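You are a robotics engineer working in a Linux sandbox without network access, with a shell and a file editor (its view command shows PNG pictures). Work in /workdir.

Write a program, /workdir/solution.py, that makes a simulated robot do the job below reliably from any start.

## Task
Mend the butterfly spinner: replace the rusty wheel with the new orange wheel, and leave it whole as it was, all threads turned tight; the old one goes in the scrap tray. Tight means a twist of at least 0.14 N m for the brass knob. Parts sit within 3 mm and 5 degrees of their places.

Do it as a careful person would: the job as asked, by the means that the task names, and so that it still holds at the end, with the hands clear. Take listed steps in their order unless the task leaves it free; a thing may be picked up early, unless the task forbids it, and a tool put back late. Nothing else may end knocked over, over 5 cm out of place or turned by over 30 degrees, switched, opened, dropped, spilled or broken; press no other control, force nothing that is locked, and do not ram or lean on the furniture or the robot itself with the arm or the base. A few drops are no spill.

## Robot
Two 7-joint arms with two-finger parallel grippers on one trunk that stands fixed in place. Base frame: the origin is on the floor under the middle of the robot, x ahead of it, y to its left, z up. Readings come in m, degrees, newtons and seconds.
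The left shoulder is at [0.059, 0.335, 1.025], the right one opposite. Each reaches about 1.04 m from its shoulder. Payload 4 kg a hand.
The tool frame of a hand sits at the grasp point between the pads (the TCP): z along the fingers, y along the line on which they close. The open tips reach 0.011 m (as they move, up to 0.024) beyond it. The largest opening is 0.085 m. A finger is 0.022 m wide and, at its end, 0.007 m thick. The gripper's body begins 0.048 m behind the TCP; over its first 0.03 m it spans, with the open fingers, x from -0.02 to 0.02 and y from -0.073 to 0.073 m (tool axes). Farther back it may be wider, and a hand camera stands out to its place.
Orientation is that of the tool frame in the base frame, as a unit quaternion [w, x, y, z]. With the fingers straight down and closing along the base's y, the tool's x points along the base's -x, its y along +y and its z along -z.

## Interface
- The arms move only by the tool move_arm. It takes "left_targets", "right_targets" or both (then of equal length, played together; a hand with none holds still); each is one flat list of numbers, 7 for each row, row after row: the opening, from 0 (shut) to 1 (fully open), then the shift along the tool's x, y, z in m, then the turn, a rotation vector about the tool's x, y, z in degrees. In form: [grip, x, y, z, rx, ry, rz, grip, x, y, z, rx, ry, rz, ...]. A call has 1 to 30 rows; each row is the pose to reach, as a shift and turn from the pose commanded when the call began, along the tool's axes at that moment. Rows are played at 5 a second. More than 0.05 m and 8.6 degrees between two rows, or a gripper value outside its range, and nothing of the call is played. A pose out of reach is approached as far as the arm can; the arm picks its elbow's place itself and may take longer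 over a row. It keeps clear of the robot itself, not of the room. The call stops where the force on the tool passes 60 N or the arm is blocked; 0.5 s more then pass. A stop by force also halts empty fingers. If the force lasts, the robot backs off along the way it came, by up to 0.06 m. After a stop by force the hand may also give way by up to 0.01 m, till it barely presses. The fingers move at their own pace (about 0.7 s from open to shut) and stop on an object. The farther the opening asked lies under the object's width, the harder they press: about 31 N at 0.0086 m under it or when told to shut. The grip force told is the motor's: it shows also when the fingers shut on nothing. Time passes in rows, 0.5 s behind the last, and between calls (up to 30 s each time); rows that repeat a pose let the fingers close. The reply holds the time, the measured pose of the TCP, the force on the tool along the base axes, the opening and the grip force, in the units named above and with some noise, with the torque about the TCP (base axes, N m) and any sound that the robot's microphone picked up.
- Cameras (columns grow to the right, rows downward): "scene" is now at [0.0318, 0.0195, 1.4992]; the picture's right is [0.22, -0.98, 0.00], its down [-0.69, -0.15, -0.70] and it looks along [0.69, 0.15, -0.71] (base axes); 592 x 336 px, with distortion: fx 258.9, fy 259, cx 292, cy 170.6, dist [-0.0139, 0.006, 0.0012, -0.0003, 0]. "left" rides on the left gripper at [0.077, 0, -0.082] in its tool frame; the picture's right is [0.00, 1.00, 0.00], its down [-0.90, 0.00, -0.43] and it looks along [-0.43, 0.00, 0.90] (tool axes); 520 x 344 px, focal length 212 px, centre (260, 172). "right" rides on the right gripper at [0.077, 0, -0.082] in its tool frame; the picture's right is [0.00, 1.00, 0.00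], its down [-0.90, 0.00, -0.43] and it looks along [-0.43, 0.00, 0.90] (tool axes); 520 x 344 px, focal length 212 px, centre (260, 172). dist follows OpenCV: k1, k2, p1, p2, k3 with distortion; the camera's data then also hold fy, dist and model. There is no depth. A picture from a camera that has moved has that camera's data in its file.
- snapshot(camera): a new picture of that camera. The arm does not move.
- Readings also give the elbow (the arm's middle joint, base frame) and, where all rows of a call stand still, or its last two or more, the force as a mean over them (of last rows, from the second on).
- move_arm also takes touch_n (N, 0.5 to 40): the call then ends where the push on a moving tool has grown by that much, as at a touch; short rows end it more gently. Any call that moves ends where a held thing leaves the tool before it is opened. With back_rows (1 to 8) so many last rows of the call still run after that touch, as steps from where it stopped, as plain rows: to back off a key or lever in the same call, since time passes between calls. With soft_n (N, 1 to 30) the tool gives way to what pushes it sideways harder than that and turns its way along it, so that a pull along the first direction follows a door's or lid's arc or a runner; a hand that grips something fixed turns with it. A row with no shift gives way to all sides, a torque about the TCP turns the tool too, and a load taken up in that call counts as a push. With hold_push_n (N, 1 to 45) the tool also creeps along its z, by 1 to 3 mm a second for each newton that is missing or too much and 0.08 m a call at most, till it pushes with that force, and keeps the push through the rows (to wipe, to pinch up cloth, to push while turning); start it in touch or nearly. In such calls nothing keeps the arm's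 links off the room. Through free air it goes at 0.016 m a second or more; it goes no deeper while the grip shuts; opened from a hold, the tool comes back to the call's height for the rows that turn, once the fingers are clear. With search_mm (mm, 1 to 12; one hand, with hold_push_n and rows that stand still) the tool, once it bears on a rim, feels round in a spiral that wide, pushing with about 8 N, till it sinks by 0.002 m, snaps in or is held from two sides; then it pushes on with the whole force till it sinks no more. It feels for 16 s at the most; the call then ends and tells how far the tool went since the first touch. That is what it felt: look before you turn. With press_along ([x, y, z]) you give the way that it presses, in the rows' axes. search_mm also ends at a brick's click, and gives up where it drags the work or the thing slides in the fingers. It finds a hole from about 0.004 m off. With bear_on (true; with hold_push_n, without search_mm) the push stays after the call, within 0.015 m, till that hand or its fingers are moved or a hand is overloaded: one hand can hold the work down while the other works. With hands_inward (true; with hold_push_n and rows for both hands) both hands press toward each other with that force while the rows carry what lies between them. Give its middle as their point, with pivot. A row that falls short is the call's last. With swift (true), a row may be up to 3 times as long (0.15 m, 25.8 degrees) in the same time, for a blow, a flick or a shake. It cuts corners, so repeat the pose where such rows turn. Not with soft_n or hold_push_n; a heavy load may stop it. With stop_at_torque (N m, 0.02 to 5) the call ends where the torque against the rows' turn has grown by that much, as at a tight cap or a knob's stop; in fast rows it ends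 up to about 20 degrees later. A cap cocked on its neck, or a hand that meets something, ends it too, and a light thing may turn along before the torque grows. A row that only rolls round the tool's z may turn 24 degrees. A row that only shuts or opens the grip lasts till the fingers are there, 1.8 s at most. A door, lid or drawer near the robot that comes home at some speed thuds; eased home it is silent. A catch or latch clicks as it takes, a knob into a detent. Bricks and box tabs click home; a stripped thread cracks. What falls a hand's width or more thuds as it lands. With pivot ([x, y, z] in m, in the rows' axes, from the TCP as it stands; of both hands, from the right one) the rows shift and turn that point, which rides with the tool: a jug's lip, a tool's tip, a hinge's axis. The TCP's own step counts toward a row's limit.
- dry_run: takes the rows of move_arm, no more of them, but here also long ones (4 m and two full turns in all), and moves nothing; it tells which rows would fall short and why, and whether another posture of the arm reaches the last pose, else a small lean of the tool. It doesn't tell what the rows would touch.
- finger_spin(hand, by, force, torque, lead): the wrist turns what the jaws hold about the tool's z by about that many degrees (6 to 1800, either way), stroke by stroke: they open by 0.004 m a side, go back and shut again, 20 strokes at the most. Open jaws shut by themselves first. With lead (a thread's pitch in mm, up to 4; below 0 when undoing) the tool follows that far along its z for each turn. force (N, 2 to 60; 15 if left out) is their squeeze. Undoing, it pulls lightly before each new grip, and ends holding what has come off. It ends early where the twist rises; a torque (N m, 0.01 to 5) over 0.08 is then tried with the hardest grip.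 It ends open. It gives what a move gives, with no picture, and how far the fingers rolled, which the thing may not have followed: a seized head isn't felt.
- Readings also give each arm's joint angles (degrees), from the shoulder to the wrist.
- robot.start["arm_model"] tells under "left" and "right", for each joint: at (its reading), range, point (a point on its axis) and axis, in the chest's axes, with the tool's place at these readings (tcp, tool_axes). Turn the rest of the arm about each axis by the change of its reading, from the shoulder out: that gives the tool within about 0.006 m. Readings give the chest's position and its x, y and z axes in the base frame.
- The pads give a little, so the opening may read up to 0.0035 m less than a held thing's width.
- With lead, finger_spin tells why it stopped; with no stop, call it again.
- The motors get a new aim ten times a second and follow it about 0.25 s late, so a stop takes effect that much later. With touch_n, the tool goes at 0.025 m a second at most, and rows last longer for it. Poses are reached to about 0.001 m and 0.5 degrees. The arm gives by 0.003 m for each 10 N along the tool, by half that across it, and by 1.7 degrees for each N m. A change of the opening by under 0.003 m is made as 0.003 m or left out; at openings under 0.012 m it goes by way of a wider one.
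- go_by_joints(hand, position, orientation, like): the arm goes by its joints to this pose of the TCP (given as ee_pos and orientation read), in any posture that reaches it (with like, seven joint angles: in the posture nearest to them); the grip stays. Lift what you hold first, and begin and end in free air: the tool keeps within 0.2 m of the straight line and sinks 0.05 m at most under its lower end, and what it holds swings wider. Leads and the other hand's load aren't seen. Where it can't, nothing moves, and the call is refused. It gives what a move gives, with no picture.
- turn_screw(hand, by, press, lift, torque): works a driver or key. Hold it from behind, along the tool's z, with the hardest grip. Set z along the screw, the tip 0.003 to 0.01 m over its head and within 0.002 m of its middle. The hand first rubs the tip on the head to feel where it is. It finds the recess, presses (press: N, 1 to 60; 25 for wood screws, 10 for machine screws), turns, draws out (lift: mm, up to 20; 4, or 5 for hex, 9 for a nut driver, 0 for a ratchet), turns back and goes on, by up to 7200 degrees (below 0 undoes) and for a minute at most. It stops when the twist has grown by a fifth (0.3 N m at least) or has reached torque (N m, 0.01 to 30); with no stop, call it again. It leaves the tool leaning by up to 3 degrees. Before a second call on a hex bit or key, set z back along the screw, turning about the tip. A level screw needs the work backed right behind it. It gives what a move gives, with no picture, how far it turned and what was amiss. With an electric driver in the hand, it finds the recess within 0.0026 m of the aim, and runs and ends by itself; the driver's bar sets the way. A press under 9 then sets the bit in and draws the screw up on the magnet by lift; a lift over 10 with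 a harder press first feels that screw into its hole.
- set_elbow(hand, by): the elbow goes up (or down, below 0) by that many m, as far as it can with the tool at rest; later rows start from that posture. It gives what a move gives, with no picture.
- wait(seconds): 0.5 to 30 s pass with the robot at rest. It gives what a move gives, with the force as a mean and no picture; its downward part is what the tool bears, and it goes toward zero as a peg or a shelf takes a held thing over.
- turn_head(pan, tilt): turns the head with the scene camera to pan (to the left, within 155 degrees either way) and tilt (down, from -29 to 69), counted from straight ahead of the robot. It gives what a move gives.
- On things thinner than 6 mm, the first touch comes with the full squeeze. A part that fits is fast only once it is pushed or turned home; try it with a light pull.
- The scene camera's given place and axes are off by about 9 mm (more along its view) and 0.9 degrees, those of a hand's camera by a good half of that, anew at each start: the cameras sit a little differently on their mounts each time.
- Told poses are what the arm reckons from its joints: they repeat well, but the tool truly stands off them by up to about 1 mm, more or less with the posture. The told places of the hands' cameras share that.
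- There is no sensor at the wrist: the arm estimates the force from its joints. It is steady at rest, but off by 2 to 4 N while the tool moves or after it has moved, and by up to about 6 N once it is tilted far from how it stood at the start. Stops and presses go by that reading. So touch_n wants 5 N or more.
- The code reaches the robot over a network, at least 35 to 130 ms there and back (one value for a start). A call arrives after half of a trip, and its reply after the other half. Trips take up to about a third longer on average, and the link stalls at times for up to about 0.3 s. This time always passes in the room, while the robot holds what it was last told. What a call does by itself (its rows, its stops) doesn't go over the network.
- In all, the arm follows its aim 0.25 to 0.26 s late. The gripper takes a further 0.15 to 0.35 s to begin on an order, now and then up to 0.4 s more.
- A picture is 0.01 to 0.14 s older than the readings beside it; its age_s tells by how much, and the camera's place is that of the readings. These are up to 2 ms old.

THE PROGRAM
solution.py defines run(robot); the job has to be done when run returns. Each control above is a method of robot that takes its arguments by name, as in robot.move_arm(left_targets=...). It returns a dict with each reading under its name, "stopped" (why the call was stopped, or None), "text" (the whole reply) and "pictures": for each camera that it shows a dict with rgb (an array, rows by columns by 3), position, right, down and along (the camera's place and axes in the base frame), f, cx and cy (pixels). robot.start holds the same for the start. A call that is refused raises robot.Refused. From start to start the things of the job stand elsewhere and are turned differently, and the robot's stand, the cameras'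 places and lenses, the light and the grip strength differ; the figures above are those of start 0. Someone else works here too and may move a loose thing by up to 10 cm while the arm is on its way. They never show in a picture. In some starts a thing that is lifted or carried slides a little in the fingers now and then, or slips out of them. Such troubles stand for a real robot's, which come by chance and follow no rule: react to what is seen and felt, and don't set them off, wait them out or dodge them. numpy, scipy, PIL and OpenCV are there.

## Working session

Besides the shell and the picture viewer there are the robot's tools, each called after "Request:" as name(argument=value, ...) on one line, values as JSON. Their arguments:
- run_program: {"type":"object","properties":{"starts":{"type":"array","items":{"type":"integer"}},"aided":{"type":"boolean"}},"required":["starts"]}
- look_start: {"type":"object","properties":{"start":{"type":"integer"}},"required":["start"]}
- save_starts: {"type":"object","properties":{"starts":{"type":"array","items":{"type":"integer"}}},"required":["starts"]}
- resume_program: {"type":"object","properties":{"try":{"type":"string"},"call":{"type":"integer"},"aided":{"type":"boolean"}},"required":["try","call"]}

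Start 0 reads:
time: 0.0
left_ee_pos: [0.4033, 0.2198, 1.1718]
left_orientation: [0.0, 0.001, 1.0, 0.0]
left_wrist_force: [0.0, 0.0, 0.0]
left_wrist_torque: [0.0, 0.0, 0.0]
left_width: 0.0852
left_finger_force: 0.1
left_joint angles: [-12.4, 9.1, -36.9, 75.4, 5.5, 97.3, 156.6]
left_elbow: [0.12, 0.3499, 1.4412]
right_ee_pos: [0.4459, -0.1124, 1.1343]
right_orientation: [0.0, 0.0, 1.0, 0.0]
right_wrist_force: [0.0, 0.0, 0.0]
right_wrist_torque: [0.0, 0.0, 0.0]
right_width: 0.0852
right_finger_force: 0.0
right_joint angles: [14.6, 19.5, -22.7, 68.1, 7.4, 93.7, 144.3]
right_elbow: [0.195, -0.3009, 1.4219]
chest position: [0.0001, 0.0001, 1.0248]
chest axes: [[1.0, 0.0, 0.0], [0.0, 1.0, 0.0], [0.0, 0.0, 1.0]]
head pan, tilt: [12.5, 45.4]
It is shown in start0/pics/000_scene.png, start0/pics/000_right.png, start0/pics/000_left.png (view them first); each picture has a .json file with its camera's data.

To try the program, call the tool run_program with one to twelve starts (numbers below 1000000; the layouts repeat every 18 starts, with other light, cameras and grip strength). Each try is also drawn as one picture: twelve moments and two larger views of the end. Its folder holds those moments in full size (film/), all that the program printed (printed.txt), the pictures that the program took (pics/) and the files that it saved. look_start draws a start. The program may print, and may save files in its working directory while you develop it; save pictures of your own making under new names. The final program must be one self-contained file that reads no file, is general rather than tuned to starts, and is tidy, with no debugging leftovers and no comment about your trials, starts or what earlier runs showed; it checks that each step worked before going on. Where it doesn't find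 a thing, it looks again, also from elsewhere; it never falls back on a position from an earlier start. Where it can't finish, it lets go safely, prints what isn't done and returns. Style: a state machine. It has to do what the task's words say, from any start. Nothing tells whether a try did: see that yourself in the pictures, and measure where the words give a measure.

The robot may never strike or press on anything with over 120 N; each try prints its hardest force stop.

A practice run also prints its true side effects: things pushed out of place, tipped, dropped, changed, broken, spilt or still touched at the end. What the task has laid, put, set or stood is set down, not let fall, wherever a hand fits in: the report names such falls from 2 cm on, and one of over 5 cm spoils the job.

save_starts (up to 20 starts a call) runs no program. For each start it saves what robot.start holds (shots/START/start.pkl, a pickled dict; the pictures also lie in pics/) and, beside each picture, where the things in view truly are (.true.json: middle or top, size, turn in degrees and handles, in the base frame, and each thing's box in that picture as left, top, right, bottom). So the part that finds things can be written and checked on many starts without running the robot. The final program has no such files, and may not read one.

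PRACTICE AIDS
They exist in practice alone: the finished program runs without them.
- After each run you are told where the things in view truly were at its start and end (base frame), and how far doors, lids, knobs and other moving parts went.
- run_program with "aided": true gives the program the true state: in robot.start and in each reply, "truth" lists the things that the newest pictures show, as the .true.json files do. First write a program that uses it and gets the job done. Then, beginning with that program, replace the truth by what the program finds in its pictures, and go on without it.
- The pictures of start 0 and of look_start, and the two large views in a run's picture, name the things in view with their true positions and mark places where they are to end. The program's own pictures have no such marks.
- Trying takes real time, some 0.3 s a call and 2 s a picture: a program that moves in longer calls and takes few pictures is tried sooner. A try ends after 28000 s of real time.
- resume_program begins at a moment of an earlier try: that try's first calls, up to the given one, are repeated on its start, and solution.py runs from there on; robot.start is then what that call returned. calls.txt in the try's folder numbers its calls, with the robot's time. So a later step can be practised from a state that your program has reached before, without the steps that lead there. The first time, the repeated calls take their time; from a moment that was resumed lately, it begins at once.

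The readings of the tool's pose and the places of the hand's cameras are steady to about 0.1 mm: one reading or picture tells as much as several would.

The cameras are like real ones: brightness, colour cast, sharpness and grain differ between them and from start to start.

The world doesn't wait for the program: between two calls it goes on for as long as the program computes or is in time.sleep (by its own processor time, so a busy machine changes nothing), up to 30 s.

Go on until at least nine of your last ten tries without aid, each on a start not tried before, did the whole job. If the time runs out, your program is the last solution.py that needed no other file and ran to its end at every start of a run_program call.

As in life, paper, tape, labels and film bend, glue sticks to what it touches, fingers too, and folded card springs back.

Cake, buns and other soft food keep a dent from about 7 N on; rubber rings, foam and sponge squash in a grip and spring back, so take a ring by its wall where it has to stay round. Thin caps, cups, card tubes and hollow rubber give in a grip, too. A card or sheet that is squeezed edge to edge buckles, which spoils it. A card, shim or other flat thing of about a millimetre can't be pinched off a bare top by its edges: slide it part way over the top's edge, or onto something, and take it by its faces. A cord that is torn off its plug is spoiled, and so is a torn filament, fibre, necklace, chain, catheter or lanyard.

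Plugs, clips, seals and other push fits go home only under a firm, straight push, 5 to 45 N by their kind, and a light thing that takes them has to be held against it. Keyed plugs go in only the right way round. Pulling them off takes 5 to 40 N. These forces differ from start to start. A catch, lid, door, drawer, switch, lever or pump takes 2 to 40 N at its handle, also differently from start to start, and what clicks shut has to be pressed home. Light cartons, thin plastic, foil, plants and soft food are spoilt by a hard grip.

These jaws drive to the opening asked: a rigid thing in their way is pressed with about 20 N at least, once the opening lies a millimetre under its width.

```bash
cd /workdir; ls -laR . | head -50; cat start0/pics/*.json; nproc; free -g; python3 -c "import cv2, numpy, scipy; print(cv2.__version__, numpy.__version__, scipy.__version__)"; python3 --version
```

```text
.:
total 16
drwxr-xr-x  4 agent agent 4096 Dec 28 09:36 .
drwxr-xr-x 22 root  root  4096 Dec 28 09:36 ..
drwxr-xr-x  2 agent agent 4096 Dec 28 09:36 pics
drwxr-xr-x  3 agent agent 4096 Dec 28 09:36 start0

./pics:
total 8
drwxr-xr-x 2 agent agent 4096 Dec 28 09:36 .
drwxr-xr-x 4 agent agent 4096 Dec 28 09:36 ..

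./start0:
total 12
drwxr-xr-x 3 agent agent 4096 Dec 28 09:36 .
drwxr-xr-x 4 agent agent 4096 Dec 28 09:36 ..
drwxr-xr-x 2 agent agent 4096 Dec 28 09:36 pics

./start0/pics:
total 828
drwxr-xr-x 2 agent agent   4096 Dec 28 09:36 .
drwxr-xr-x 3 agent agent   4096 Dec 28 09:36 ..
-rw-r--r-- 1 agent agent    196 Jan  1  1970 000_left.json
-rw-r--r-- 1 agent agent 236148 Jan  1  1970 000_left.png
-rw-r--r-- 1 agent agent    196 Jan  1  1970 000_right.json
-rw-r--r-- 1 agent agent 270409 Jan  1  1970 000_right.png
-rw-r--r-- 1 agent agent    275 Jan  1  1970 000_scene.json
-rw-r--r-- 1 agent agent 314210 Jan  1  1970 000_scene.png
{"position": [0.327, 0.2197, 1.2539], "right": [0.0018, 1.0, -0.0006], "down": [0.9024, -0.0014, 0.4309], "along": [0.4309, -0.0013, -0.9024], "f": 212.0, "cx": 260.0, "cy": 172.0, "age_s": 0.082}{"position": [0.3683, -0.1125, 1.2161], "right": [0.0014, 1.0, 0.0008], "down": [0.9025, -0.0016, 0.4309], "along": [0.4309, 0.0002, -0.9025], "f": 212.0, "cx": 260.0, "cy": 172.0, "age_s": 0.071}{"position": [0.0318, 0.0195, 1.4992], "right": [0.2164, -0.9763, 0.0], "down": [-0.6948, -0.154, -0.7025], "along": [0.6859, 0.1521, -0.7117], "f": 258.9, "cx": 292.0, "cy": 170.6, "fy": 259.0, "dist": [-0.0139, 0.006, 0.0012, -0.0003, 0], "model": "radial", "age_s": 0.081}2
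               total        used        free      shared  buff/cache   available
Mem:               3           0           3           0           0           3
Swap:              0           0           0
4.12.0 2.3.5 1.16.1
Python 3.13.15
```

View /workdir/start0/pics/000_scene.png

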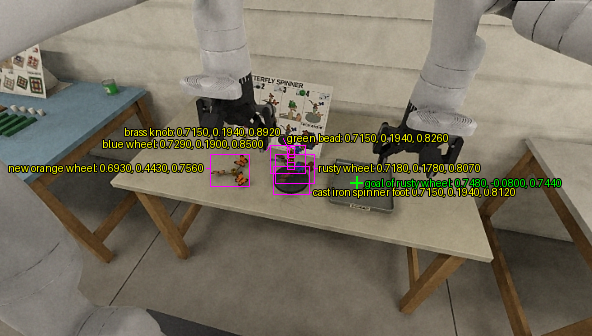

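View /workdir/start0/pics/000_right.png

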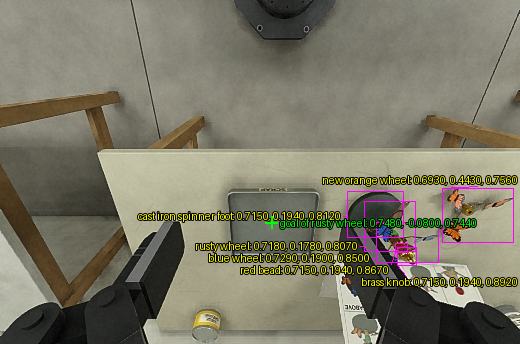

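View /workdir/start0/pics/000_left.png

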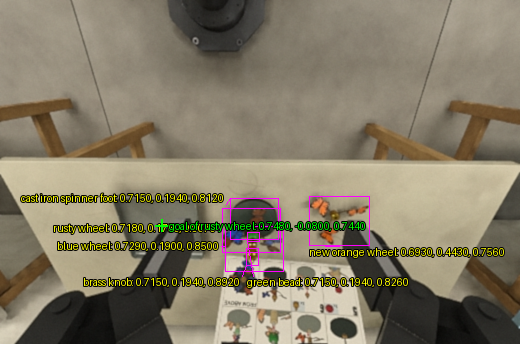

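Request:
save_starts(starts=[0,1,2,3,4,5,6,7,8,9,10,11,12,13,14,15,16,17])

```text
shots/0: start.pkl, pics/000_scene.true.json, pics/000_right.true.json, pics/000_left.true.json
shots/1: start.pkl, pics/000_scene.true.json, pics/000_right.true.json, pics/000_left.true.json
shots/2: start.pkl, pics/000_scene.true.json, pics/000_right.true.json, pics/000_left.true.json
shots/3: start.pkl, pics/000_scene.true.json, pics/000_right.true.json, pics/000_left.true.json
shots/4: start.pkl, pics/000_scene.true.json, pics/000_right.true.json, pics/000_left.true.json
shots/5: start.pkl, pics/000_scene.true.json, pics/000_right.true.json, pics/000_left.true.json
shots/6: start.pkl, pics/000_scene.true.json, pics/000_right.true.json, pics/000_left.true.json
shots/7: start.pkl, pics/000_scene.true.json, pics/000_right.true.json, pics/000_left.true.json
shots/8: start.pkl, pics/000_scene.true.json, pics/000_right.true.json, pics/000_left.true.json
shots/9: start.pkl, pics/000_scene.true.json, pics/000_right.true.json, pics/000_left.true.json
shots/10: start.pkl, pics/000_scene.true.json, pics/000_right.true.json, pics/000_left.true.json
shots/11: start.pkl, pics/000_scene.true.json, pics/000_right.true.json, pics/000_left.true.json
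shots/12: start.pkl, pics/000_scene.true.json, pics/000_right.true.json, pics/000_left.true.json
shots/13: start.pkl, pics/000_scene.true.json, pics/000_right.true.json, pics/000_left.true.json
shots/14: start.pkl, pics/000_scene.true.json, pics/000_right.true.json, pics/000_left.true.json
shots/15: start.pkl, pics/000_scene.true.json, pics/000_right.true.json, pics/000_left.true.json
shots/16: start.pkl, pics/000_scene.true.json, pics/000_right.true.json, pics/000_left.true.json
shots/17: start.pkl, pics/000_scene.true.json, pics/000_right.true.json, pics/000_left.true.json
```

```bash
cd /workdir; ls shots/0 shots/0/pics; cat shots/0/pics/000_scene.true.json; echo; python3 -c "
import pickle
s=pickle.load(open('shots/0/start.pkl','rb'))
for k,v in s.items():
    if k=='pictures':
        for c,p in v.items(): print(c,{a:(b if a!='rgb' else b.shape) for a,b in p.items()})
    else: print(k,repr(v))
"
```

```text
shots/0:
pics
start.pkl

shots/0/pics:
000_left.json
000_left.png
000_left.true.json
000_right.json
000_right.png
000_right.true.json
000_scene.json
000_scene.png
000_scene.true.json
{"time_s": 0.0, "things": [{"name": "cast iron spinner foot", "centre": [0.715, 0.194, 0.812], "size": [0.14, 0.14, 0.144], "yaw": -73.0, "tilt": 0, "foot_top_z": [0.74, 0.884], "box": [273, 166, 309, 194]}, {"name": "new orange wheel", "centre": [0.693, 0.443, 0.756], "size": [0.154, 0.168, 0.033], "yaw": 109.0, "tilt": 0, "foot_top_z": [0.74, 0.773], "box": [210, 154, 249, 186]}, {"name": "green bead", "centre": [0.715, 0.194, 0.826], "size": [0.03, 0.029, 0.02], "yaw": -73.0, "tilt": 0, "foot_top_z": [0.816, 0.836], "box": [287, 162, 294, 169]}, {"name": "blue wheel", "centre": [0.729, 0.19, 0.85], "size": [0.128, 0.143, 0.028], "yaw": -13.0, "tilt": 0, "foot_top_z": [0.836, 0.864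], "box": [270, 145, 305, 173]}, {"name": "red bead", "centre": [0.715, 0.194, 0.867], "size": [0.022, 0.021, 0.014], "yaw": -73.0, "tilt": 0, "foot_top_z": [0.86, 0.874]}, {"name": "brass knob", "centre": [0.715, 0.194, 0.892], "size": [0.028, 0.028, 0.034], "yaw": -73.0, "tilt": 0, "foot_top_z": [0.875, 0.909], "box": [287, 147, 294, 157]}, {"name": "rusty wheel", "centre": [0.718, 0.178, 0.807], "size": [0.148, 0.165, 0.03], "yaw": -73.0, "tilt": 0, "foot_top_z": [0.792, 0.822], "box": [275, 154, 314, 183]}, {"name": "spinner scrap", "top": [0.748, -0.08, 0.744], "size": [0.224, 0.224], "yaw": -90.0}]}
stopped None
text 'time: 0.0\nleft_ee_pos: [0.4033, 0.2198, 1.1718]\nleft_orientation: [0.0, 0.001, 1.0, 0.0]\nleft_wrist_force: [0.0, 0.0, 0.0]\nleft_wrist_torque: [0.0, 0.0, 0.0]\nleft_width: 0.0852\nleft_finger_force: 0.1\nleft_joint angles: [-12.4, 9.1, -36.9, 75.4, 5.5, 97.3, 156.6]\nleft_elbow: [0.12, 0.3499, 1.4412]\nright_ee_pos: [0.4459, -0.1124, 1.1343]\nright_orientation: [0.0, 0.0, 1.0, 0.0]\nright_wrist_force: [0.0, 0.0, 0.0]\nright_wrist_torque: [0.0, 0.0, 0.0]\nright_width: 0.0852\nright_finger_force: 0.0\nright_joint angles: [14.6, 19.5, -22.7, 68.1, 7.4, 93.7, 144.3]\nright_elbow: [0.195, -0.3009, 1.4219]\nchest position: [0.0001, 0.0001, 1.0248]\nchest axes: [[1.0, 0.0, 0.0], [0.0, 1.0, 0.0], [0.0, 0.0, 1.0]]\nhead pan, tilt: [12.5, 45.4]'
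time 0.0
left_ee_pos [0.4033, 0.2198, 1.1718]
left_orientation [0.0, 0.001, 1.0, 0.0]
left_wrist_force [0.0, 0.0, 0.0]
left_wrist_torque [0.0, 0.0, 0.0]
left_width 0.0852
left_finger_force 0.1
left_joint angles [-12.4, 9.1, -36.9, 75.4, 5.5, 97.3, 156.6]
left_elbow [0.12, 0.3499, 1.4412]
right_ee_pos [0.4459, -0.1124, 1.1343]
right_orientation [0.0, 0.0, 1.0, 0.0]
right_wrist_force [0.0, 0.0, 0.0]
right_wrist_torque [0.0, 0.0, 0.0]
right_width 0.0852
right_finger_force 0.0
right_joint angles [14.6, 19.5, -22.7, 68.1, 7.4, 93.7, 144.3]
right_elbow [0.195, -0.3009, 1.4219]
chest position [0.0001, 0.0001, 1.0248]
chest axes [[1.0, 0.0, 0.0], [0.0, 1.0, 0.0], [0.0, 0.0, 1.0]]
head pan, tilt [12.5, 45.4]
scene {'position': array([0.0318, 0.0195, 1.4992]), 'right': array([ 0.2164, -0.9763,  0.    ]), 'down': array([-0.6948, -0.154 , -0.7025]), 'along': array([ 0.6859,  0.1521, -0.7117]), 'f': 258.9, 'cx': 292.0, 'cy': 170.6, 'fy': 259.0, 'dist': array([-0.0139,  0.006 ,  0.0012, -0.0003,  0.    ]), 'model': 'radial', 'age_s': 0.081, 'rgb': (336, 592, 3)}
right {'position': array([ 0.3683, -0.1125,  1.2161]), 'right': array([1.4e-03, 1.0e+00, 8.0e-04]), 'down': array([ 0.9025, -0.0016,  0.4309]), 'along': array([ 4.309e-01,  2.000e-04, -9.025e-01]), 'f': 212.0, 'cx': 260.0, 'cy': 172.0, 'age_s': 0.071, 'rgb': (344, 520, 3)}
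left {'position': array([0.327 , 0.2197, 1.2539]), 'right': array([ 1.8e-03,  1.0e+00, -6.0e-04]), 'down': array([ 0.9024, -0.0014,  0.4309]), 'along': array([ 0.4309, -0.0013, -0.9024]), 'f': 212.0, 'cx': 260.0, 'cy': 172.0, 'age_s': 0.082, 'rgb': (344, 520, 3)}
arm_model {'left': {'at': [-12.4, 9.13, -36.86, 75.35, 5.46, 97.28, 156.64], 'range': [[-175.0, 175.0], [-126.0, 126.0], [-175.0, 175.0], [2.0, 145.0], [-175.0, 175.0], [-117.0, 117.0], [-175.0, 175.0]], 'point': [[0.06, 0.33, -0.1284], [0.0588, 0.3352, 0.0], [0.0901, 0.3486, 0.2077], [0.1201, 0.35, 0.416], [0.3072, 0.2621, 0.4431], [0.4036, 0.2202, 0.4565], [0.4035, 0.2199, 0.2891]], 'axis': [[0.0, 0.0, -1.0], [-0.2148, 0.9767, 0.0], [0.155, 0.0341, 0.9873], [0.4067, 0.9086, -0.0952], [0.9103, -0.3941, 0.1268], [0.3974, 0.9176, -0.0008], [-0.0003, -0.0008, -1.0]], 'slides': [False, False, False, False, False, False, False], 'tcp': [0.4034, 0.2198, 0.147], 'tool_axes': [[-1.0, 0.0009, 0.0003], [0.0009, 1.0, -0.0008], [-0.0003, -0.0008, -1.0]]}, 'right': {'at': [14.64, 19.48, -22.66, 68.14, 7.36, 93.75, 144.32], 'range': [[-175.0, 175.0], [-126.0, 126.0], [-175.0, 175.0], [2.0, 145.0], [-175.0, 175.0], [-117.0, 117.0], [-175.0, 175.0]], 'point': [[0.06, -0.33, -0.1284], [0.0614, -0.3352, 0.0], [0.1308, -0.3236, 0.1983], [0.195, -0.3008, 0.3975], [0.3603, -0.1745, 0.4119], [0.4461, -0.1128, 0.4189], [0.4459, -0.1125, 0.2514]], 'axis': [[0.0, 0.0, 1.0], [-0.2528, 0.9675, 0.0], [-0.3226, -0.0843, -0.9428], [-0.5847, 0.801, 0.1285], [-0.811, -0.5815, -0.0653], [-0.5827, 0.8127, 0.0007], [0.0004, -0.0005, 1.0]], 'slides': [False, False, False, False, False, False, False], 'tcp': [0.4459, -0.1125, 0.1094], 'tool_axes': [[-1.0, 0.0007, 0.0004], [0.0007, 1.0, 0.0005], [-0.0004, 0.0005, -1.0]]}}
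```

```bash
cd /workdir; python3 -c "
import pickle,json
for i in range(18):
    s=pickle.load(open(f'shots/{i}/start.pkl','rb'))
    print('==',i,s['left_ee_pos'],s['right_ee_pos'],s['head pan, tilt'],s['chest position'], s['pictures']['scene']['rgb'].shape, s['pictures']['scene']['f'], s['pictures']['left']['f'], s['pictures']['right']['f'])
    seen={}
    for c in ['scene','left','right']:
        for t in json.load(open(f'shots/{i}/pics/000_{c}.true.json'))['things']:
            seen[t['name']]=t
    for n,t in seen.items():
        print('   ',n,t.get('centre',t.get('top')),t['size'],t['yaw'],t.get('foot_top_z'))
"
```

```text
== 0 [0.4033, 0.2198, 1.1718] [0.4459, -0.1124, 1.1343] [12.5, 45.4] [0.0001, 0.0001, 1.0248] (336, 592, 3) 258.9 212.0 212.0
    cast iron spinner foot [0.715, 0.194, 0.812] [0.14, 0.14, 0.144] -73.0 [0.74, 0.884]
    new orange wheel [0.693, 0.443, 0.756] [0.154, 0.168, 0.033] 109.0 [0.74, 0.773]
    green bead [0.715, 0.194, 0.826] [0.03, 0.029, 0.02] -73.0 [0.816, 0.836]
    blue wheel [0.729, 0.19, 0.85] [0.128, 0.143, 0.028] -13.0 [0.836, 0.864]
    red bead [0.715, 0.194, 0.867] [0.022, 0.021, 0.014] -73.0 [0.86, 0.874]
    brass knob [0.715, 0.194, 0.892] [0.028, 0.028, 0.034] -73.0 [0.875, 0.909]
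    rusty wheel [0.718, 0.178, 0.807] [0.148, 0.165, 0.03] -73.0 [0.792, 0.822]
    spinner scrap [0.748, -0.08, 0.744] [0.224, 0.224] -90.0 None
== 1 [0.4183, 0.1918, 1.0875] [0.4391, -0.1364, 1.1418] [5.9, 46.7] [0.0, -0.0001, 1.0248] (336, 592, 3) 240.9 212.0 212.0
    cast iron spinner foot [0.705, 0.117, 0.812] [0.14, 0.14, 0.144] -95.0 [0.74, 0.884]
    new orange wheel [0.741, 0.471, 0.756] [0.154, 0.168, 0.033] 85.0 [0.74, 0.773]
    green bead [0.705, 0.117, 0.826] [0.03, 0.029, 0.02] -95.0 [0.816, 0.836]
    blue wheel [0.717, 0.107, 0.85] [0.128, 0.143, 0.028] -35.0 [0.836, 0.864]
    red bead [0.705, 0.117, 0.867] [0.022, 0.021, 0.014] -95.0 [0.86, 0.874]
    brass knob [0.705, 0.117, 0.892] [0.028, 0.028, 0.034] -95.0 [0.875, 0.909]
    rusty wheel [0.702, 0.1, 0.807] [0.148, 0.165, 0.03] -95.0 [0.792, 0.822]
    spinner scrap [0.698, -0.18, 0.744] [0.224, 0.224] -90.0 None
== 2 [0.421, 0.1875, 1.0982] [0.3457, -0.148, 1.1917] [2.9, 47.9] [-0.0001, 0.0001, 1.0248] (336, 592, 3) 284.4 212.0 212.0
    cast iron spinner foot [0.655, 0.022, 0.812] [0.14, 0.14, 0.144] -113.0 [0.74, 0.884]
    new orange wheel [0.709, 0.28, 0.756] [0.154, 0.168, 0.033] 18.0 [0.74, 0.773]
    green bead [0.655, 0.022, 0.826] [0.03, 0.029, 0.02] -113.0 [0.816, 0.836]
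    blue wheel [0.663, 0.01, 0.85] [0.128, 0.143, 0.028] -53.0 [0.836, 0.864]
    red bead [0.655, 0.022, 0.867] [0.022, 0.021, 0.014] -113.0 [0.86, 0.874]
    brass knob [0.655, 0.022, 0.892] [0.028, 0.028, 0.034] -113.0 [0.875, 0.909]
    rusty wheel [0.647, 0.008, 0.807] [0.148, 0.165, 0.03] -113.0 [0.792, 0.822]
    spinner scrap [0.698, -0.28, 0.744] [0.224, 0.224] -90.0 None
== 3 [0.4337, 0.1524, 1.1175] [0.3536, -0.1286, 1.1736] [10.3, 48.8] [-0.0, 0.0002, 1.0248] (336, 592, 3) 259.7 212.0 212.0
    cast iron spinner foot [0.671, 0.069, 0.812] [0.14, 0.14, 0.144] -113.0 [0.74, 0.884]
    new orange wheel [0.785, 0.304, 0.756] [0.154, 0.168, 0.033] -60.0 [0.74, 0.773]
    green bead [0.671, 0.069, 0.826] [0.03, 0.029, 0.02] -113.0 [0.816, 0.836]
    blue wheel [0.678, 0.056, 0.85] [0.128, 0.143, 0.028] -53.0 [0.836, 0.864]
    red bead [0.671, 0.069, 0.867] [0.022, 0.021, 0.014] -113.0 [0.86, 0.874]
    brass knob [0.671, 0.069, 0.892] [0.028, 0.028, 0.034] -113.0 [0.875, 0.909]
    rusty wheel [0.662, 0.054, 0.807] [0.148, 0.165, 0.03] -113.0 [0.792, 0.822]
    spinner scrap [0.748, -0.18, 0.744] [0.224, 0.224] -90.0 None
== 4 [0.3675, 0.0792, 1.1755] [0.4245, -0.1774, 1.126] [-3.0, 47.6] [-0.0, 0.0001, 1.0249] (336, 592, 3) 210.7 212.0 212.0
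    cast iron spinner foot [0.665, -0.006, 0.812] [0.14, 0.14, 0.144] -111.0 [0.74, 0.884]
    new orange wheel [0.629, 0.188, 0.756] [0.154, 0.168, 0.033] 88.0 [0.74, 0.773]
    green bead [0.665, -0.006, 0.826] [0.03, 0.029, 0.02] -111.0 [0.816, 0.836]
    blue wheel [0.673, -0.019, 0.85] [0.128, 0.143, 0.028] -51.0 [0.836, 0.864]
    brass knob [0.665, -0.006, 0.892] [0.028, 0.028, 0.034] -111.0 [0.875, 0.909]
    rusty wheel [0.657, -0.021, 0.807] [0.148, 0.165, 0.03] -111.0 [0.792, 0.822]
    spinner scrap [0.698, -0.28, 0.744] [0.224, 0.224] -90.0 None
== 5 [0.3552, 0.1217, 1.1851] [0.3458, -0.1491, 1.1841] [4.3, 47.6] [0.0002, 0.0, 1.0247] (336, 592, 3) 222.2 212.0 212.0
    cast iron spinner foot [0.674, 0.078, 0.812] [0.14, 0.14, 0.144] -78.0 [0.74, 0.884]
    new orange wheel [0.719, 0.288, 0.756] [0.154, 0.168, 0.033] 108.0 [0.74, 0.773]
    green bead [0.674, 0.078, 0.826] [0.03, 0.029, 0.02] -78.0 [0.816, 0.836]
    blue wheel [0.688, 0.072, 0.85] [0.128, 0.143, 0.028] -18.0 [0.836, 0.864]
    brass knob [0.674, 0.078, 0.892] [0.028, 0.028, 0.034] -78.0 [0.875, 0.909]
    rusty wheel [0.676, 0.061, 0.807] [0.148, 0.165, 0.03] -78.0 [0.792, 0.822]
    spinner scrap [0.698, -0.23, 0.744] [0.224, 0.224] -90.0 None
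== 6 [0.3939, 0.2371, 1.1092] [0.4442, -0.1182, 1.0643] [14.7, 48.8] [-0.0, -0.0001, 1.0248] (336, 592, 3) 263.0 212.0 212.0
    cast iron spinner foot [0.643, 0.146, 0.812] [0.14, 0.14, 0.144] -138.0 [0.74, 0.884]
    new orange wheel [0.676, 0.445, 0.756] [0.154, 0.168, 0.033] 153.0 [0.74, 0.773]
    green bead [0.643, 0.146, 0.826] [0.03, 0.029, 0.02] -138.0 [0.816, 0.836]
    blue wheel [0.645, 0.131, 0.85] [0.128, 0.143, 0.028] -78.0 [0.836, 0.864]
    red bead [0.643, 0.146, 0.867] [0.022, 0.021, 0.014] -138.0 [0.86, 0.874]
    brass knob [0.643, 0.146, 0.892] [0.028, 0.028, 0.034] -138.0 [0.875, 0.909]
    rusty wheel [0.63, 0.136, 0.807] [0.148, 0.165, 0.03] -138.0 [0.792, 0.822]
    spinner scrap [0.698, -0.18, 0.744] [0.224, 0.224] -90.0 None
    scrap tray [0.698, -0.18, 0.752] [0.23, 0.23, 0.025] -90.0 [0.74, 0.765]
== 7 [0.4395, 0.135, 1.1317] [0.4291, -0.1655, 1.0943] [-5.8, 50.4] [0.0, 0.0, 1.0249] (336, 592, 3) 210.3 212.0 212.0
    cast iron spinner foot [0.602, 0.015, 0.812] [0.14, 0.14, 0.144] -83.0 [0.74, 0.884]
    new orange wheel [0.757, 0.238, 0.756] [0.154, 0.168, 0.033] 122.0 [0.74, 0.773]
    green bead [0.602, 0.015, 0.826] [0.03, 0.029, 0.02] -83.0 [0.816, 0.836]
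    blue wheel [0.615, 0.008, 0.85] [0.128, 0.143, 0.028] -23.0 [0.836, 0.864]
    red bead [0.602, 0.015, 0.867] [0.022, 0.021, 0.014] -83.0 [0.86, 0.874]
    brass knob [0.602, 0.015, 0.892] [0.028, 0.028, 0.034] -83.0 [0.875, 0.909]
    rusty wheel [0.602, -0.002, 0.807] [0.148, 0.165, 0.03] -83.0 [0.792, 0.822]
    spinner scrap [0.698, -0.23, 0.744] [0.224, 0.224] -90.0 None
    scrap tray [0.698, -0.23, 0.752] [0.23, 0.23, 0.025] -90.0 [0.74, 0.765]
== 8 [0.3318, 0.1769, 1.1891] [0.4475, -0.106, 1.1285] [10.6, 47.9] [0.0001, 0.0002, 1.0248] (336, 592, 3) 208.6 212.0 212.0
    cast iron spinner foot [0.603, 0.138, 0.812] [0.14, 0.14, 0.144] -91.0 [0.74, 0.884]
    new orange wheel [0.685, 0.434, 0.756] [0.154, 0.168, 0.033] -95.0 [0.74, 0.773]
    green bead [0.603, 0.138, 0.826] [0.03, 0.029, 0.02] -91.0 [0.816, 0.836]
    blue wheel [0.615, 0.129, 0.85] [0.128, 0.143, 0.028] -31.0 [0.836, 0.864]
    red bead [0.603, 0.138, 0.867] [0.022, 0.021, 0.014] -91.0 [0.86, 0.874]
    brass knob [0.603, 0.138, 0.892] [0.028, 0.028, 0.034] -91.0 [0.875, 0.909]
    rusty wheel [0.601, 0.121, 0.807] [0.148, 0.165, 0.03] -91.0 [0.792, 0.822]
    spinner scrap [0.698, -0.23, 0.744] [0.224, 0.224] -90.0 None
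== 9 [0.3805, 0.258, 1.1435] [0.4526, -0.0791, 1.1188] [7.8, 48.7] [-0.0, 0.0001, 1.0246] (336, 592, 3) 265.6 212.0 212.0
    cast iron spinner foot [0.604, 0.149, 0.812] [0.14, 0.14, 0.144] -85.0 [0.74, 0.884]
    new orange wheel [0.743, 0.343, 0.756] [0.154, 0.168, 0.033] 107.0 [0.74, 0.773]
    green bead [0.604, 0.149, 0.826] [0.03, 0.029, 0.02] -85.0 [0.816, 0.836]
    blue wheel [0.617, 0.142, 0.85] [0.128, 0.143, 0.028] -25.0 [0.836, 0.864]
    red bead [0.604, 0.149, 0.867] [0.022, 0.021, 0.014] -85.0 [0.86, 0.874]
    brass knob [0.604, 0.149, 0.892] [0.028, 0.028, 0.034] -85.0 [0.875, 0.909]
    rusty wheel [0.604, 0.132, 0.807] [0.148, 0.165, 0.03] -85.0 [0.792, 0.822]
    spinner scrap [0.698, -0.18, 0.744] [0.224, 0.224] -90.0 None
== 10 [0.4752, 0.2625, 1.087] [0.3578, -0.1172, 1.1458] [4.5, 48.3] [-0.0001, 0.0001, 1.0248] (336, 592, 3) 219.9 212.0 212.0
    cast iron spinner foot [0.633, 0.065, 0.812] [0.14, 0.14, 0.144] -123.0 [0.74, 0.884]
    new orange wheel [0.726, 0.296, 0.756] [0.154, 0.168, 0.033] -10.0 [0.74, 0.773]
    green bead [0.633, 0.065, 0.826] [0.03, 0.029, 0.02] -123.0 [0.816, 0.836]
    blue wheel [0.638, 0.051, 0.85] [0.128, 0.143, 0.028] -63.0 [0.836, 0.864]
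    red bead [0.633, 0.065, 0.867] [0.022, 0.021, 0.014] -123.0 [0.86, 0.874]
    brass knob [0.633, 0.065, 0.892] [0.028, 0.028, 0.034] -123.0 [0.875, 0.909]
    rusty wheel [0.622, 0.052, 0.807] [0.148, 0.165, 0.03] -123.0 [0.792, 0.822]
    spinner scrap [0.698, -0.18, 0.744] [0.224, 0.224] -90.0 None
== 11 [0.399, 0.2282, 1.1493] [0.4414, -0.1285, 1.1024] [5.4, 46.2] [-0.0, 0.0001, 1.0249] (336, 592, 3) 255.7 212.0 212.0
    cast iron spinner foot [0.678, 0.149, 0.812] [0.14, 0.14, 0.144] -128.0 [0.74, 0.884]
    new orange wheel [0.847, 0.491, 0.756] [0.154, 0.168, 0.033] 140.0 [0.74, 0.773]
    green bead [0.678, 0.149, 0.826] [0.03, 0.029, 0.02] -128.0 [0.816, 0.836]
    blue wheel [0.682, 0.135, 0.85] [0.128, 0.143, 0.028] -68.0 [0.836, 0.864]
    red bead [0.678, 0.149, 0.867] [0.022, 0.021, 0.014] -128.0 [0.86, 0.874]
    brass knob [0.678, 0.149, 0.892] [0.028, 0.028, 0.034] -128.0 [0.875, 0.909]
    rusty wheel [0.666, 0.137, 0.807] [0.148, 0.165, 0.03] -128.0 [0.792, 0.822]
    spinner scrap [0.748, -0.13, 0.744] [0.224, 0.224] -90.0 None
== 12 [0.428, 0.168, 1.1089] [0.3481, -0.1428, 1.1653] [1.8, 47.1] [0.0001, -0.0, 1.0247] (336, 592, 3) 265.7 212.0 212.0
    cast iron spinner foot [0.714, 0.079, 0.812] [0.14, 0.14, 0.144] -74.0 [0.74, 0.884]
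    new orange wheel [0.606, 0.286, 0.756] [0.154, 0.168, 0.033] 94.0 [0.74, 0.773]
    green bead [0.714, 0.079, 0.826] [0.03, 0.029, 0.02] -74.0 [0.816, 0.836]
    blue wheel [0.728, 0.074, 0.85] [0.128, 0.143, 0.028] -14.0 [0.836, 0.864]
    red bead [0.714, 0.079, 0.867] [0.022, 0.021, 0.014] -74.0 [0.86, 0.874]
    brass knob [0.714, 0.079, 0.892] [0.028, 0.028, 0.034] -74.0 [0.875, 0.909]
    rusty wheel [0.717, 0.062, 0.807] [0.148, 0.165, 0.03] -74.0 [0.792, 0.822]
    spinner scrap [0.698, -0.23, 0.744] [0.224, 0.224] -90.0 None
== 13 [0.389, 0.2453, 1.137] [0.4487, -0.1015, 1.0961] [17.3, 49.9] [-0.0, 0.0001, 1.0248] (336, 592, 3) 240.8 212.0 212.0
    cast iron spinner foot [0.675, 0.139, 0.812] [0.14, 0.14, 0.144] -93.0 [0.74, 0.884]
    new orange wheel [0.752, 0.543, 0.756] [0.154, 0.168, 0.033] 124.0 [0.74, 0.773]
    green bead [0.675, 0.139, 0.826] [0.03, 0.029, 0.02] -93.0 [0.816, 0.836]
    blue wheel [0.687, 0.129, 0.85] [0.128, 0.143, 0.028] -33.0 [0.836, 0.864]
    red bead [0.675, 0.139, 0.867] [0.022, 0.021, 0.014] -93.0 [0.86, 0.874]
    brass knob [0.675, 0.139, 0.892] [0.028, 0.028, 0.034] -93.0 [0.875, 0.909]
    rusty wheel [0.672, 0.122, 0.807] [0.148, 0.165, 0.03] -93.0 [0.792, 0.822]
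    spinner scrap [0.698, -0.13, 0.744] [0.224, 0.224] -90.0 None
    scrap tray [0.698, -0.13, 0.752] [0.23, 0.23, 0.025] -90.0 [0.74, 0.765]
== 14 [0.3955, 0.2347, 1.1775] [0.364, -0.0949, 1.1447] [16.2, 50.8] [-0.0001, 0.0, 1.0248] (336, 592, 3) 248.6 212.0 212.0
    cast iron spinner foot [0.67, 0.21, 0.812] [0.14, 0.14, 0.144] -48.0 [0.74, 0.884]
    new orange wheel [0.734, 0.563, 0.756] [0.154, 0.168, 0.033] -56.0 [0.74, 0.773]
    green bead [0.67, 0.21, 0.826] [0.03, 0.029, 0.02] -48.0 [0.816, 0.836]
    blue wheel [0.685, 0.212, 0.85] [0.128, 0.143, 0.028] 12.0 [0.836, 0.864]
    red bead [0.67, 0.21, 0.867] [0.022, 0.021, 0.014] -48.0 [0.86, 0.874]
    brass knob [0.67, 0.21, 0.892] [0.028, 0.028, 0.034] -48.0 [0.875, 0.909]
    rusty wheel [0.68, 0.197, 0.807] [0.148, 0.165, 0.03] -48.0 [0.792, 0.822]
    spinner scrap [0.748, -0.08, 0.744] [0.224, 0.224] -90.0 None
== 15 [0.4469, 0.3096, 1.0954] [0.4456, -0.1151, 1.1096] [9.4, 45.7] [-0.0, 0.0001, 1.0249] (336, 592, 3) 229.8 212.0 212.0
    cast iron spinner foot [0.693, 0.132, 0.812] [0.14, 0.14, 0.144] -64.0 [0.74, 0.884]
    new orange wheel [0.766, 0.494, 0.756] [0.154, 0.168, 0.033] -159.0 [0.74, 0.773]
    green bead [0.693, 0.132, 0.826] [0.03, 0.029, 0.02] -64.0 [0.816, 0.836]
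    blue wheel [0.708, 0.13, 0.85] [0.128, 0.143, 0.028] -4.0 [0.836, 0.864]
    brass knob [0.693, 0.132, 0.892] [0.028, 0.028, 0.034] -64.0 [0.875, 0.909]
    rusty wheel [0.699, 0.116, 0.807] [0.148, 0.165, 0.03] -64.0 [0.792, 0.822]
    spinner scrap [0.748, -0.13, 0.744] [0.224, 0.224] -90.0 None
== 16 [0.3971, 0.2313, 1.145] [0.4531, -0.0771, 1.1257] [8.9, 46.1] [0.0, -0.0002, 1.0246] (336, 592, 3) 222.5 212.0 212.0
    cast iron spinner foot [0.686, 0.196, 0.812] [0.14, 0.14, 0.144] -78.0 [0.74, 0.884]
    new orange wheel [0.812, 0.396, 0.756] [0.154, 0.168, 0.033] 101.0 [0.74, 0.773]
    green bead [0.686, 0.196, 0.826] [0.03, 0.029, 0.02] -78.0 [0.816, 0.836]
    blue wheel [0.7, 0.19, 0.85] [0.128, 0.143, 0.028] -18.0 [0.836, 0.864]
    red bead [0.686, 0.196, 0.867] [0.022, 0.021, 0.014] -78.0 [0.86, 0.874]
    brass knob [0.686, 0.196, 0.892] [0.028, 0.028, 0.034] -78.0 [0.875, 0.909]
    rusty wheel [0.688, 0.179, 0.807] [0.148, 0.165, 0.03] -78.0 [0.792, 0.822]
    spinner scrap [0.748, -0.13, 0.744] [0.224, 0.224] -90.0 None
== 17 [0.4228, 0.1815, 1.1209] [0.4277, -0.1699, 1.1035] [10.6, 49.8] [-0.0001, 0.0001, 1.0248] (336, 592, 3) 212.2 212.0 212.0
    cast iron spinner foot [0.604, 0.033, 0.812] [0.14, 0.14, 0.144] -28.0 [0.74, 0.884]
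    new orange wheel [0.64, 0.46, 0.756] [0.154, 0.168, 0.033] 119.0 [0.74, 0.773]
    green bead [0.604, 0.033, 0.826] [0.03, 0.029, 0.02] -28.0 [0.816, 0.836]
    blue wheel [0.617, 0.04, 0.85] [0.128, 0.143, 0.028] 32.0 [0.836, 0.864]
    red bead [0.604, 0.033, 0.867] [0.022, 0.021, 0.014] -28.0 [0.86, 0.874]
    brass knob [0.604, 0.033, 0.892] [0.028, 0.028, 0.034] -28.0 [0.875, 0.909]
    rusty wheel [0.618, 0.023, 0.807] [0.148, 0.165, 0.03] -28.0 [0.792, 0.822]
    spinner scrap [0.698, -0.23, 0.744] [0.224, 0.224] -90.0 None
```

```bash
cd /workdir; mkdir -p tmp; python3 -c "
import pickle,cv2,numpy as np
for g in range(3):
    ims=[]
    for i in range(6*g,6*g+6):
        s=pickle.load(open(f'shots/{i}/start.pkl','rb'))
        im=s['pictures']['scene']['rgb'][:,:,::-1].copy()
        cv2.putText(im,str(i),(5,20),0,0.7,(0,0,255),2)
        ims.append(im)
    cv2.imwrite(f'tmp/sc{g}.png',np.vstack([np.hstack(ims[k:k+2]) for k in (0,2,4)]))
"
```

```text
(no output)
```

View /workdir/tmp/sc0.png

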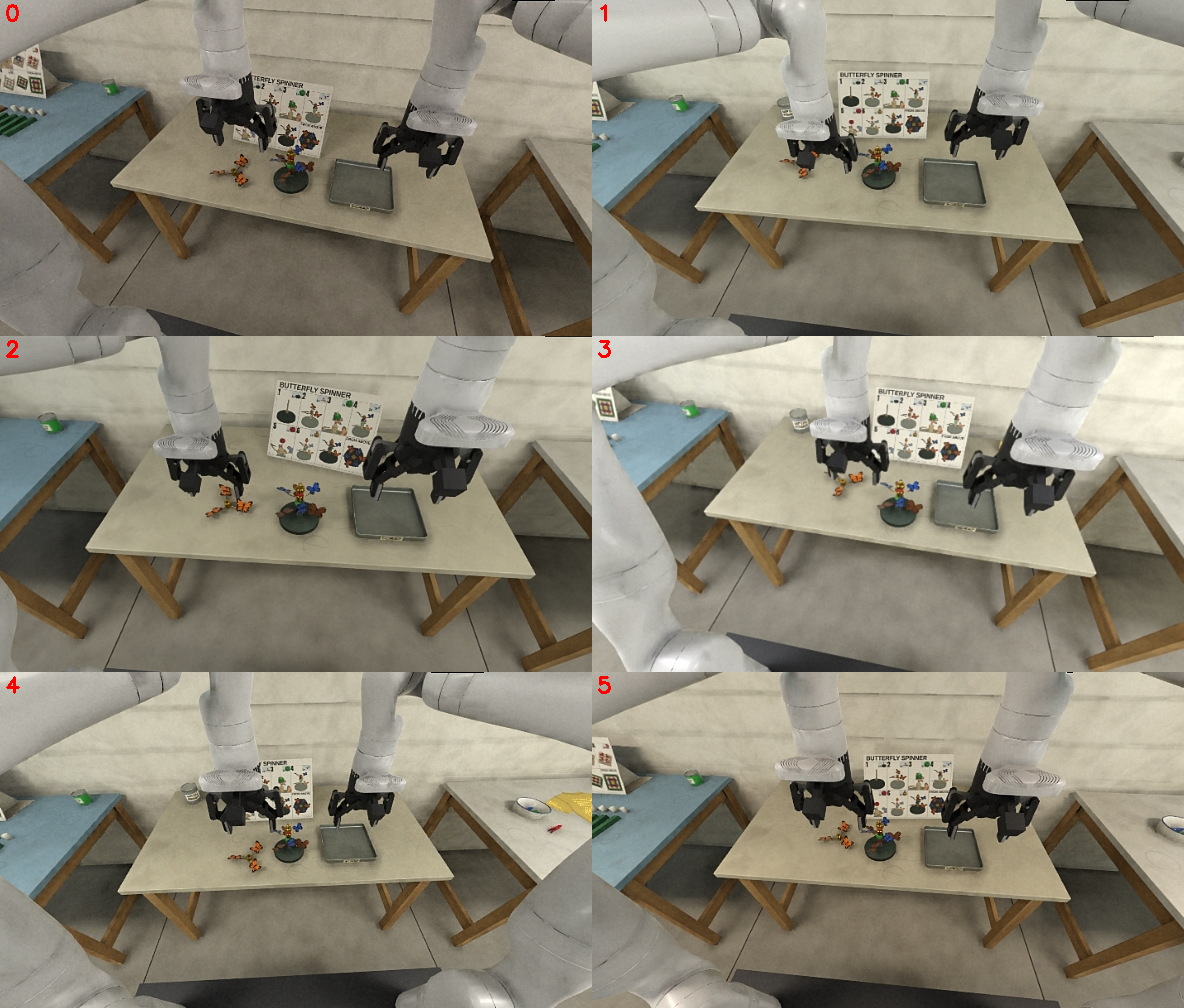

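View /workdir/tmp/sc1.png

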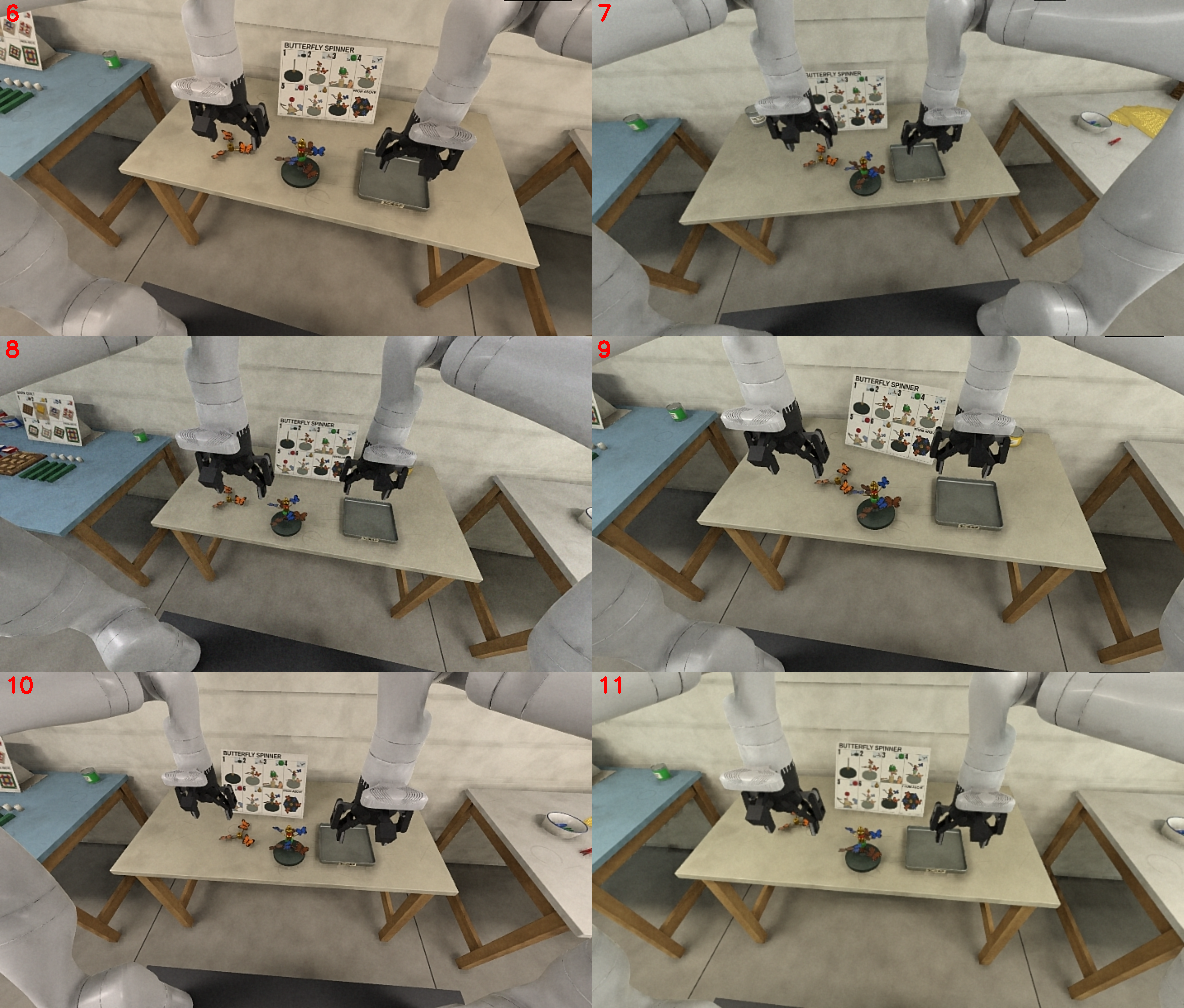

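View /workdir/tmp/sc2.png

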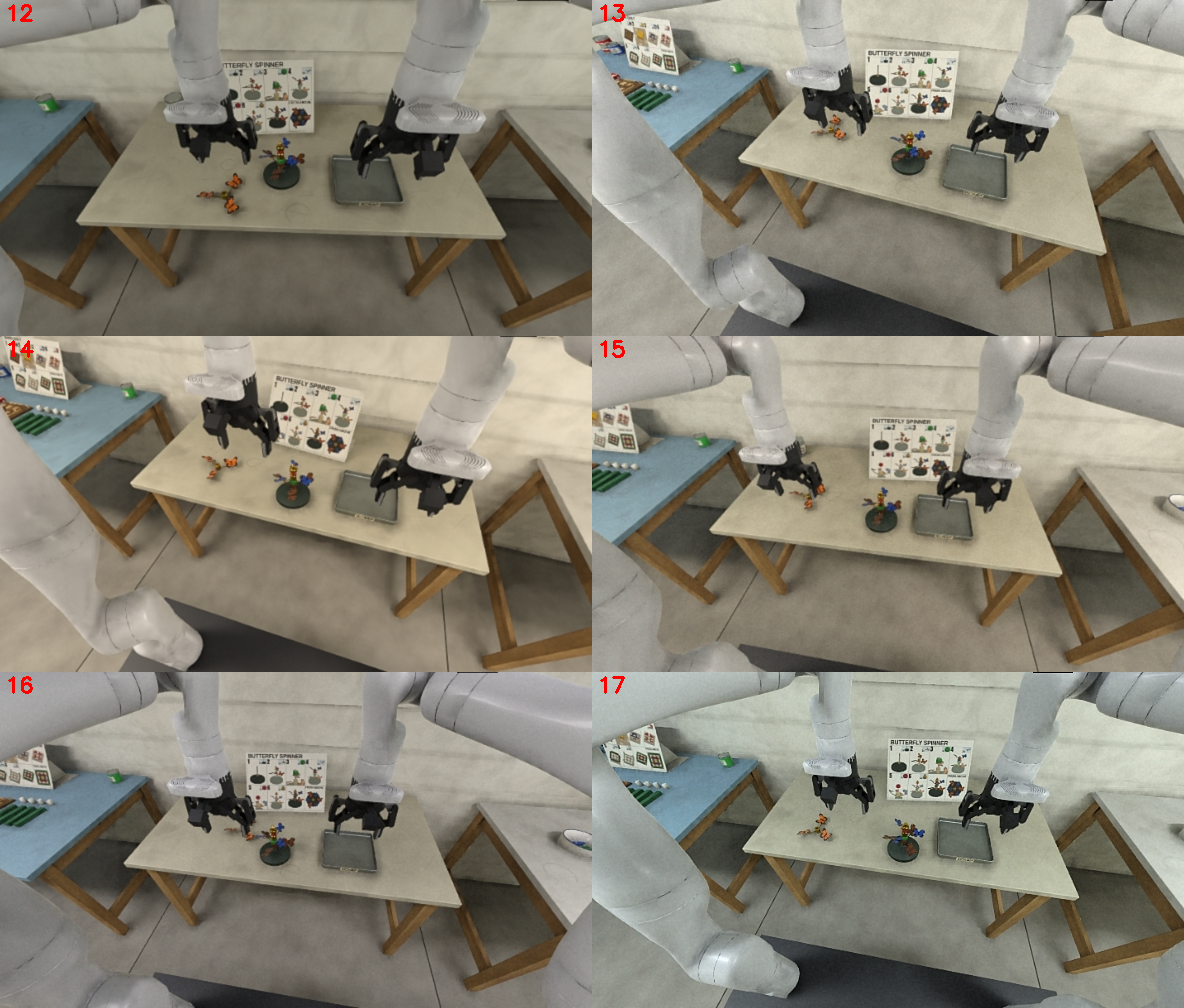

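```bash
cd /workdir; mkdir -p dev; cat > dev/lib0.py <<'EOF'
import numpy as np, pickle, json
from scipy.spatial.transform import Rotation as Rot
import cv2

def quat_R(q):
    return Rot.from_quat([q[1], q[2], q[3], q[0]]).as_matrix()
def R_quat(R):
    q = Rot.from_matrix(R).as_quat(); return [float(q[3]), float(q[0]), float(q[1]), float(q[2])]
def down_R(yaw=0., pitch=0.):
    """pitch>0: fingers lean forward (away from camera side)"""
    R0 = np.diag([-1., 1, -1])
    return Rot.from_euler('z', yaw, degrees=True).as_matrix() @ Rot.from_euler('y', -pitch, degrees=True).as_matrix() @ R0

class Arm:
    def __init__(s, robot, hand):
        s.r = robot; s.h = hand; s.grip = 1.0
        s.take(robot.start)
    def take(s, rep):
        s.rep = rep
        s.p = np.array(rep[s.h + '_ee_pos']); s.R = quat_R(rep[s.h + '_orientation'])
    def rows(s, p, R, grip, step=0.04, ang=8.0):
        d = s.R.T @ (np.array(p) - s.p)
        rv = Rot.from_matrix(s.R.T @ R).as_rotvec(degrees=True)
        n = max(1, int(np.ceil(max(np.linalg.norm(d) / step, np.linalg.norm(rv) / ang))))
        return [[grip, *(d * k / n), *(rv * k / n)] for k in range(1, n + 1)]
    def move(s, p, R=None, grip=None, step=0.04, ang=8.0, hold=0, **kw):
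        if R is None: R = s.R
        if grip is not None: s.grip = grip
        while True:
            rows = s.rows(p, R, s.grip, step, ang)
            rows += [rows[-1]] * hold
            last = len(rows) <= 30
            rep = s.r.move_arm(**{s.h + '_targets': [float(x) for r in rows[:30] for x in r]}, **kw)
            s.take(rep)
            if last or rep['stopped']: return rep
    def info(s, tag=''):
        r = s.rep; h = s.h
        print(tag, 't', r['time'], 'p', r[h + '_ee_pos'], 'F', r[h + '_wrist_force'], 'T', r[h + '_wrist_torque'], 'w', r[h + '_width'], 'gf', r[h + '_finger_force'], 'j', r[h + '_joint angles'], 'stop', r['stopped'])
EOF
cat dev/lib0.py > solution.py; cat >> solution.py <<'EOF'

def run(robot):
    T = {t['name']: t for t in robot.start['truth']}
    print(robot.start['truth'])
    c = np.array(T['cast iron spinner foot']['centre']); w = np.array(T['new orange wheel']['centre'])
    L = Arm(robot, 'left')
    out = []
    def shot(tag):
        rep = robot.snapshot(camera='left')
        print(tag, list(rep.keys()), list(L.rep.get('pictures', {}).keys()))
        out.append((tag, rep['pictures']['left'], L.p, L.R, rep.get('truth')))
    # card
    L.move([c[0] + 0.02, c[1], 1.05], down_R(0, 30)); L.info('card'); print(L.rep['text']); shot('card')
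    L.move([c[0] + 0.15, c[1]+0.03, 1.0], down_R(0, 40)); L.info('card2'); shot('card2')
    L.move([c[0], c[1], 1.0], down_R(0, 0)); L.info('above'); shot('above')
    L.move([c[0], c[1], 0.93], down_R(0, 0)); L.info('above2'); shot('above2')
    L.move([c[0], c[1], 0.97], down_R(0, -25)); L.info('above2'); shot('above3')
    L.move([c[0]-0.12, c[1], 0.97], down_R(0, 30));
    L.move([c[0]-0.12, c[1], 0.85], down_R(0, 45)); L.info('side'); shot('side')
    L.move([c[0]-0.12, c[1], 0.97], down_R(0, 30));
    L.move([w[0], w[1], 0.97], down_R(0, 0)); L.info('w'); shot('w')
    L.move([w[0], w[1], 0.81], down_R(0, 0)); L.info('w'); shot('w2')
    L.move([w[0]-0.06, w[1], 0.81], down_R(0, 30)); L.info('w'); shot('w3')
    L.move([w[0], w[1], 0.85], down_R(0, -25)); L.info('w'); shot('w4')
    pickle.dump(out, open('views.pkl', 'wb'))
EOF
```

```text
(no output)
```

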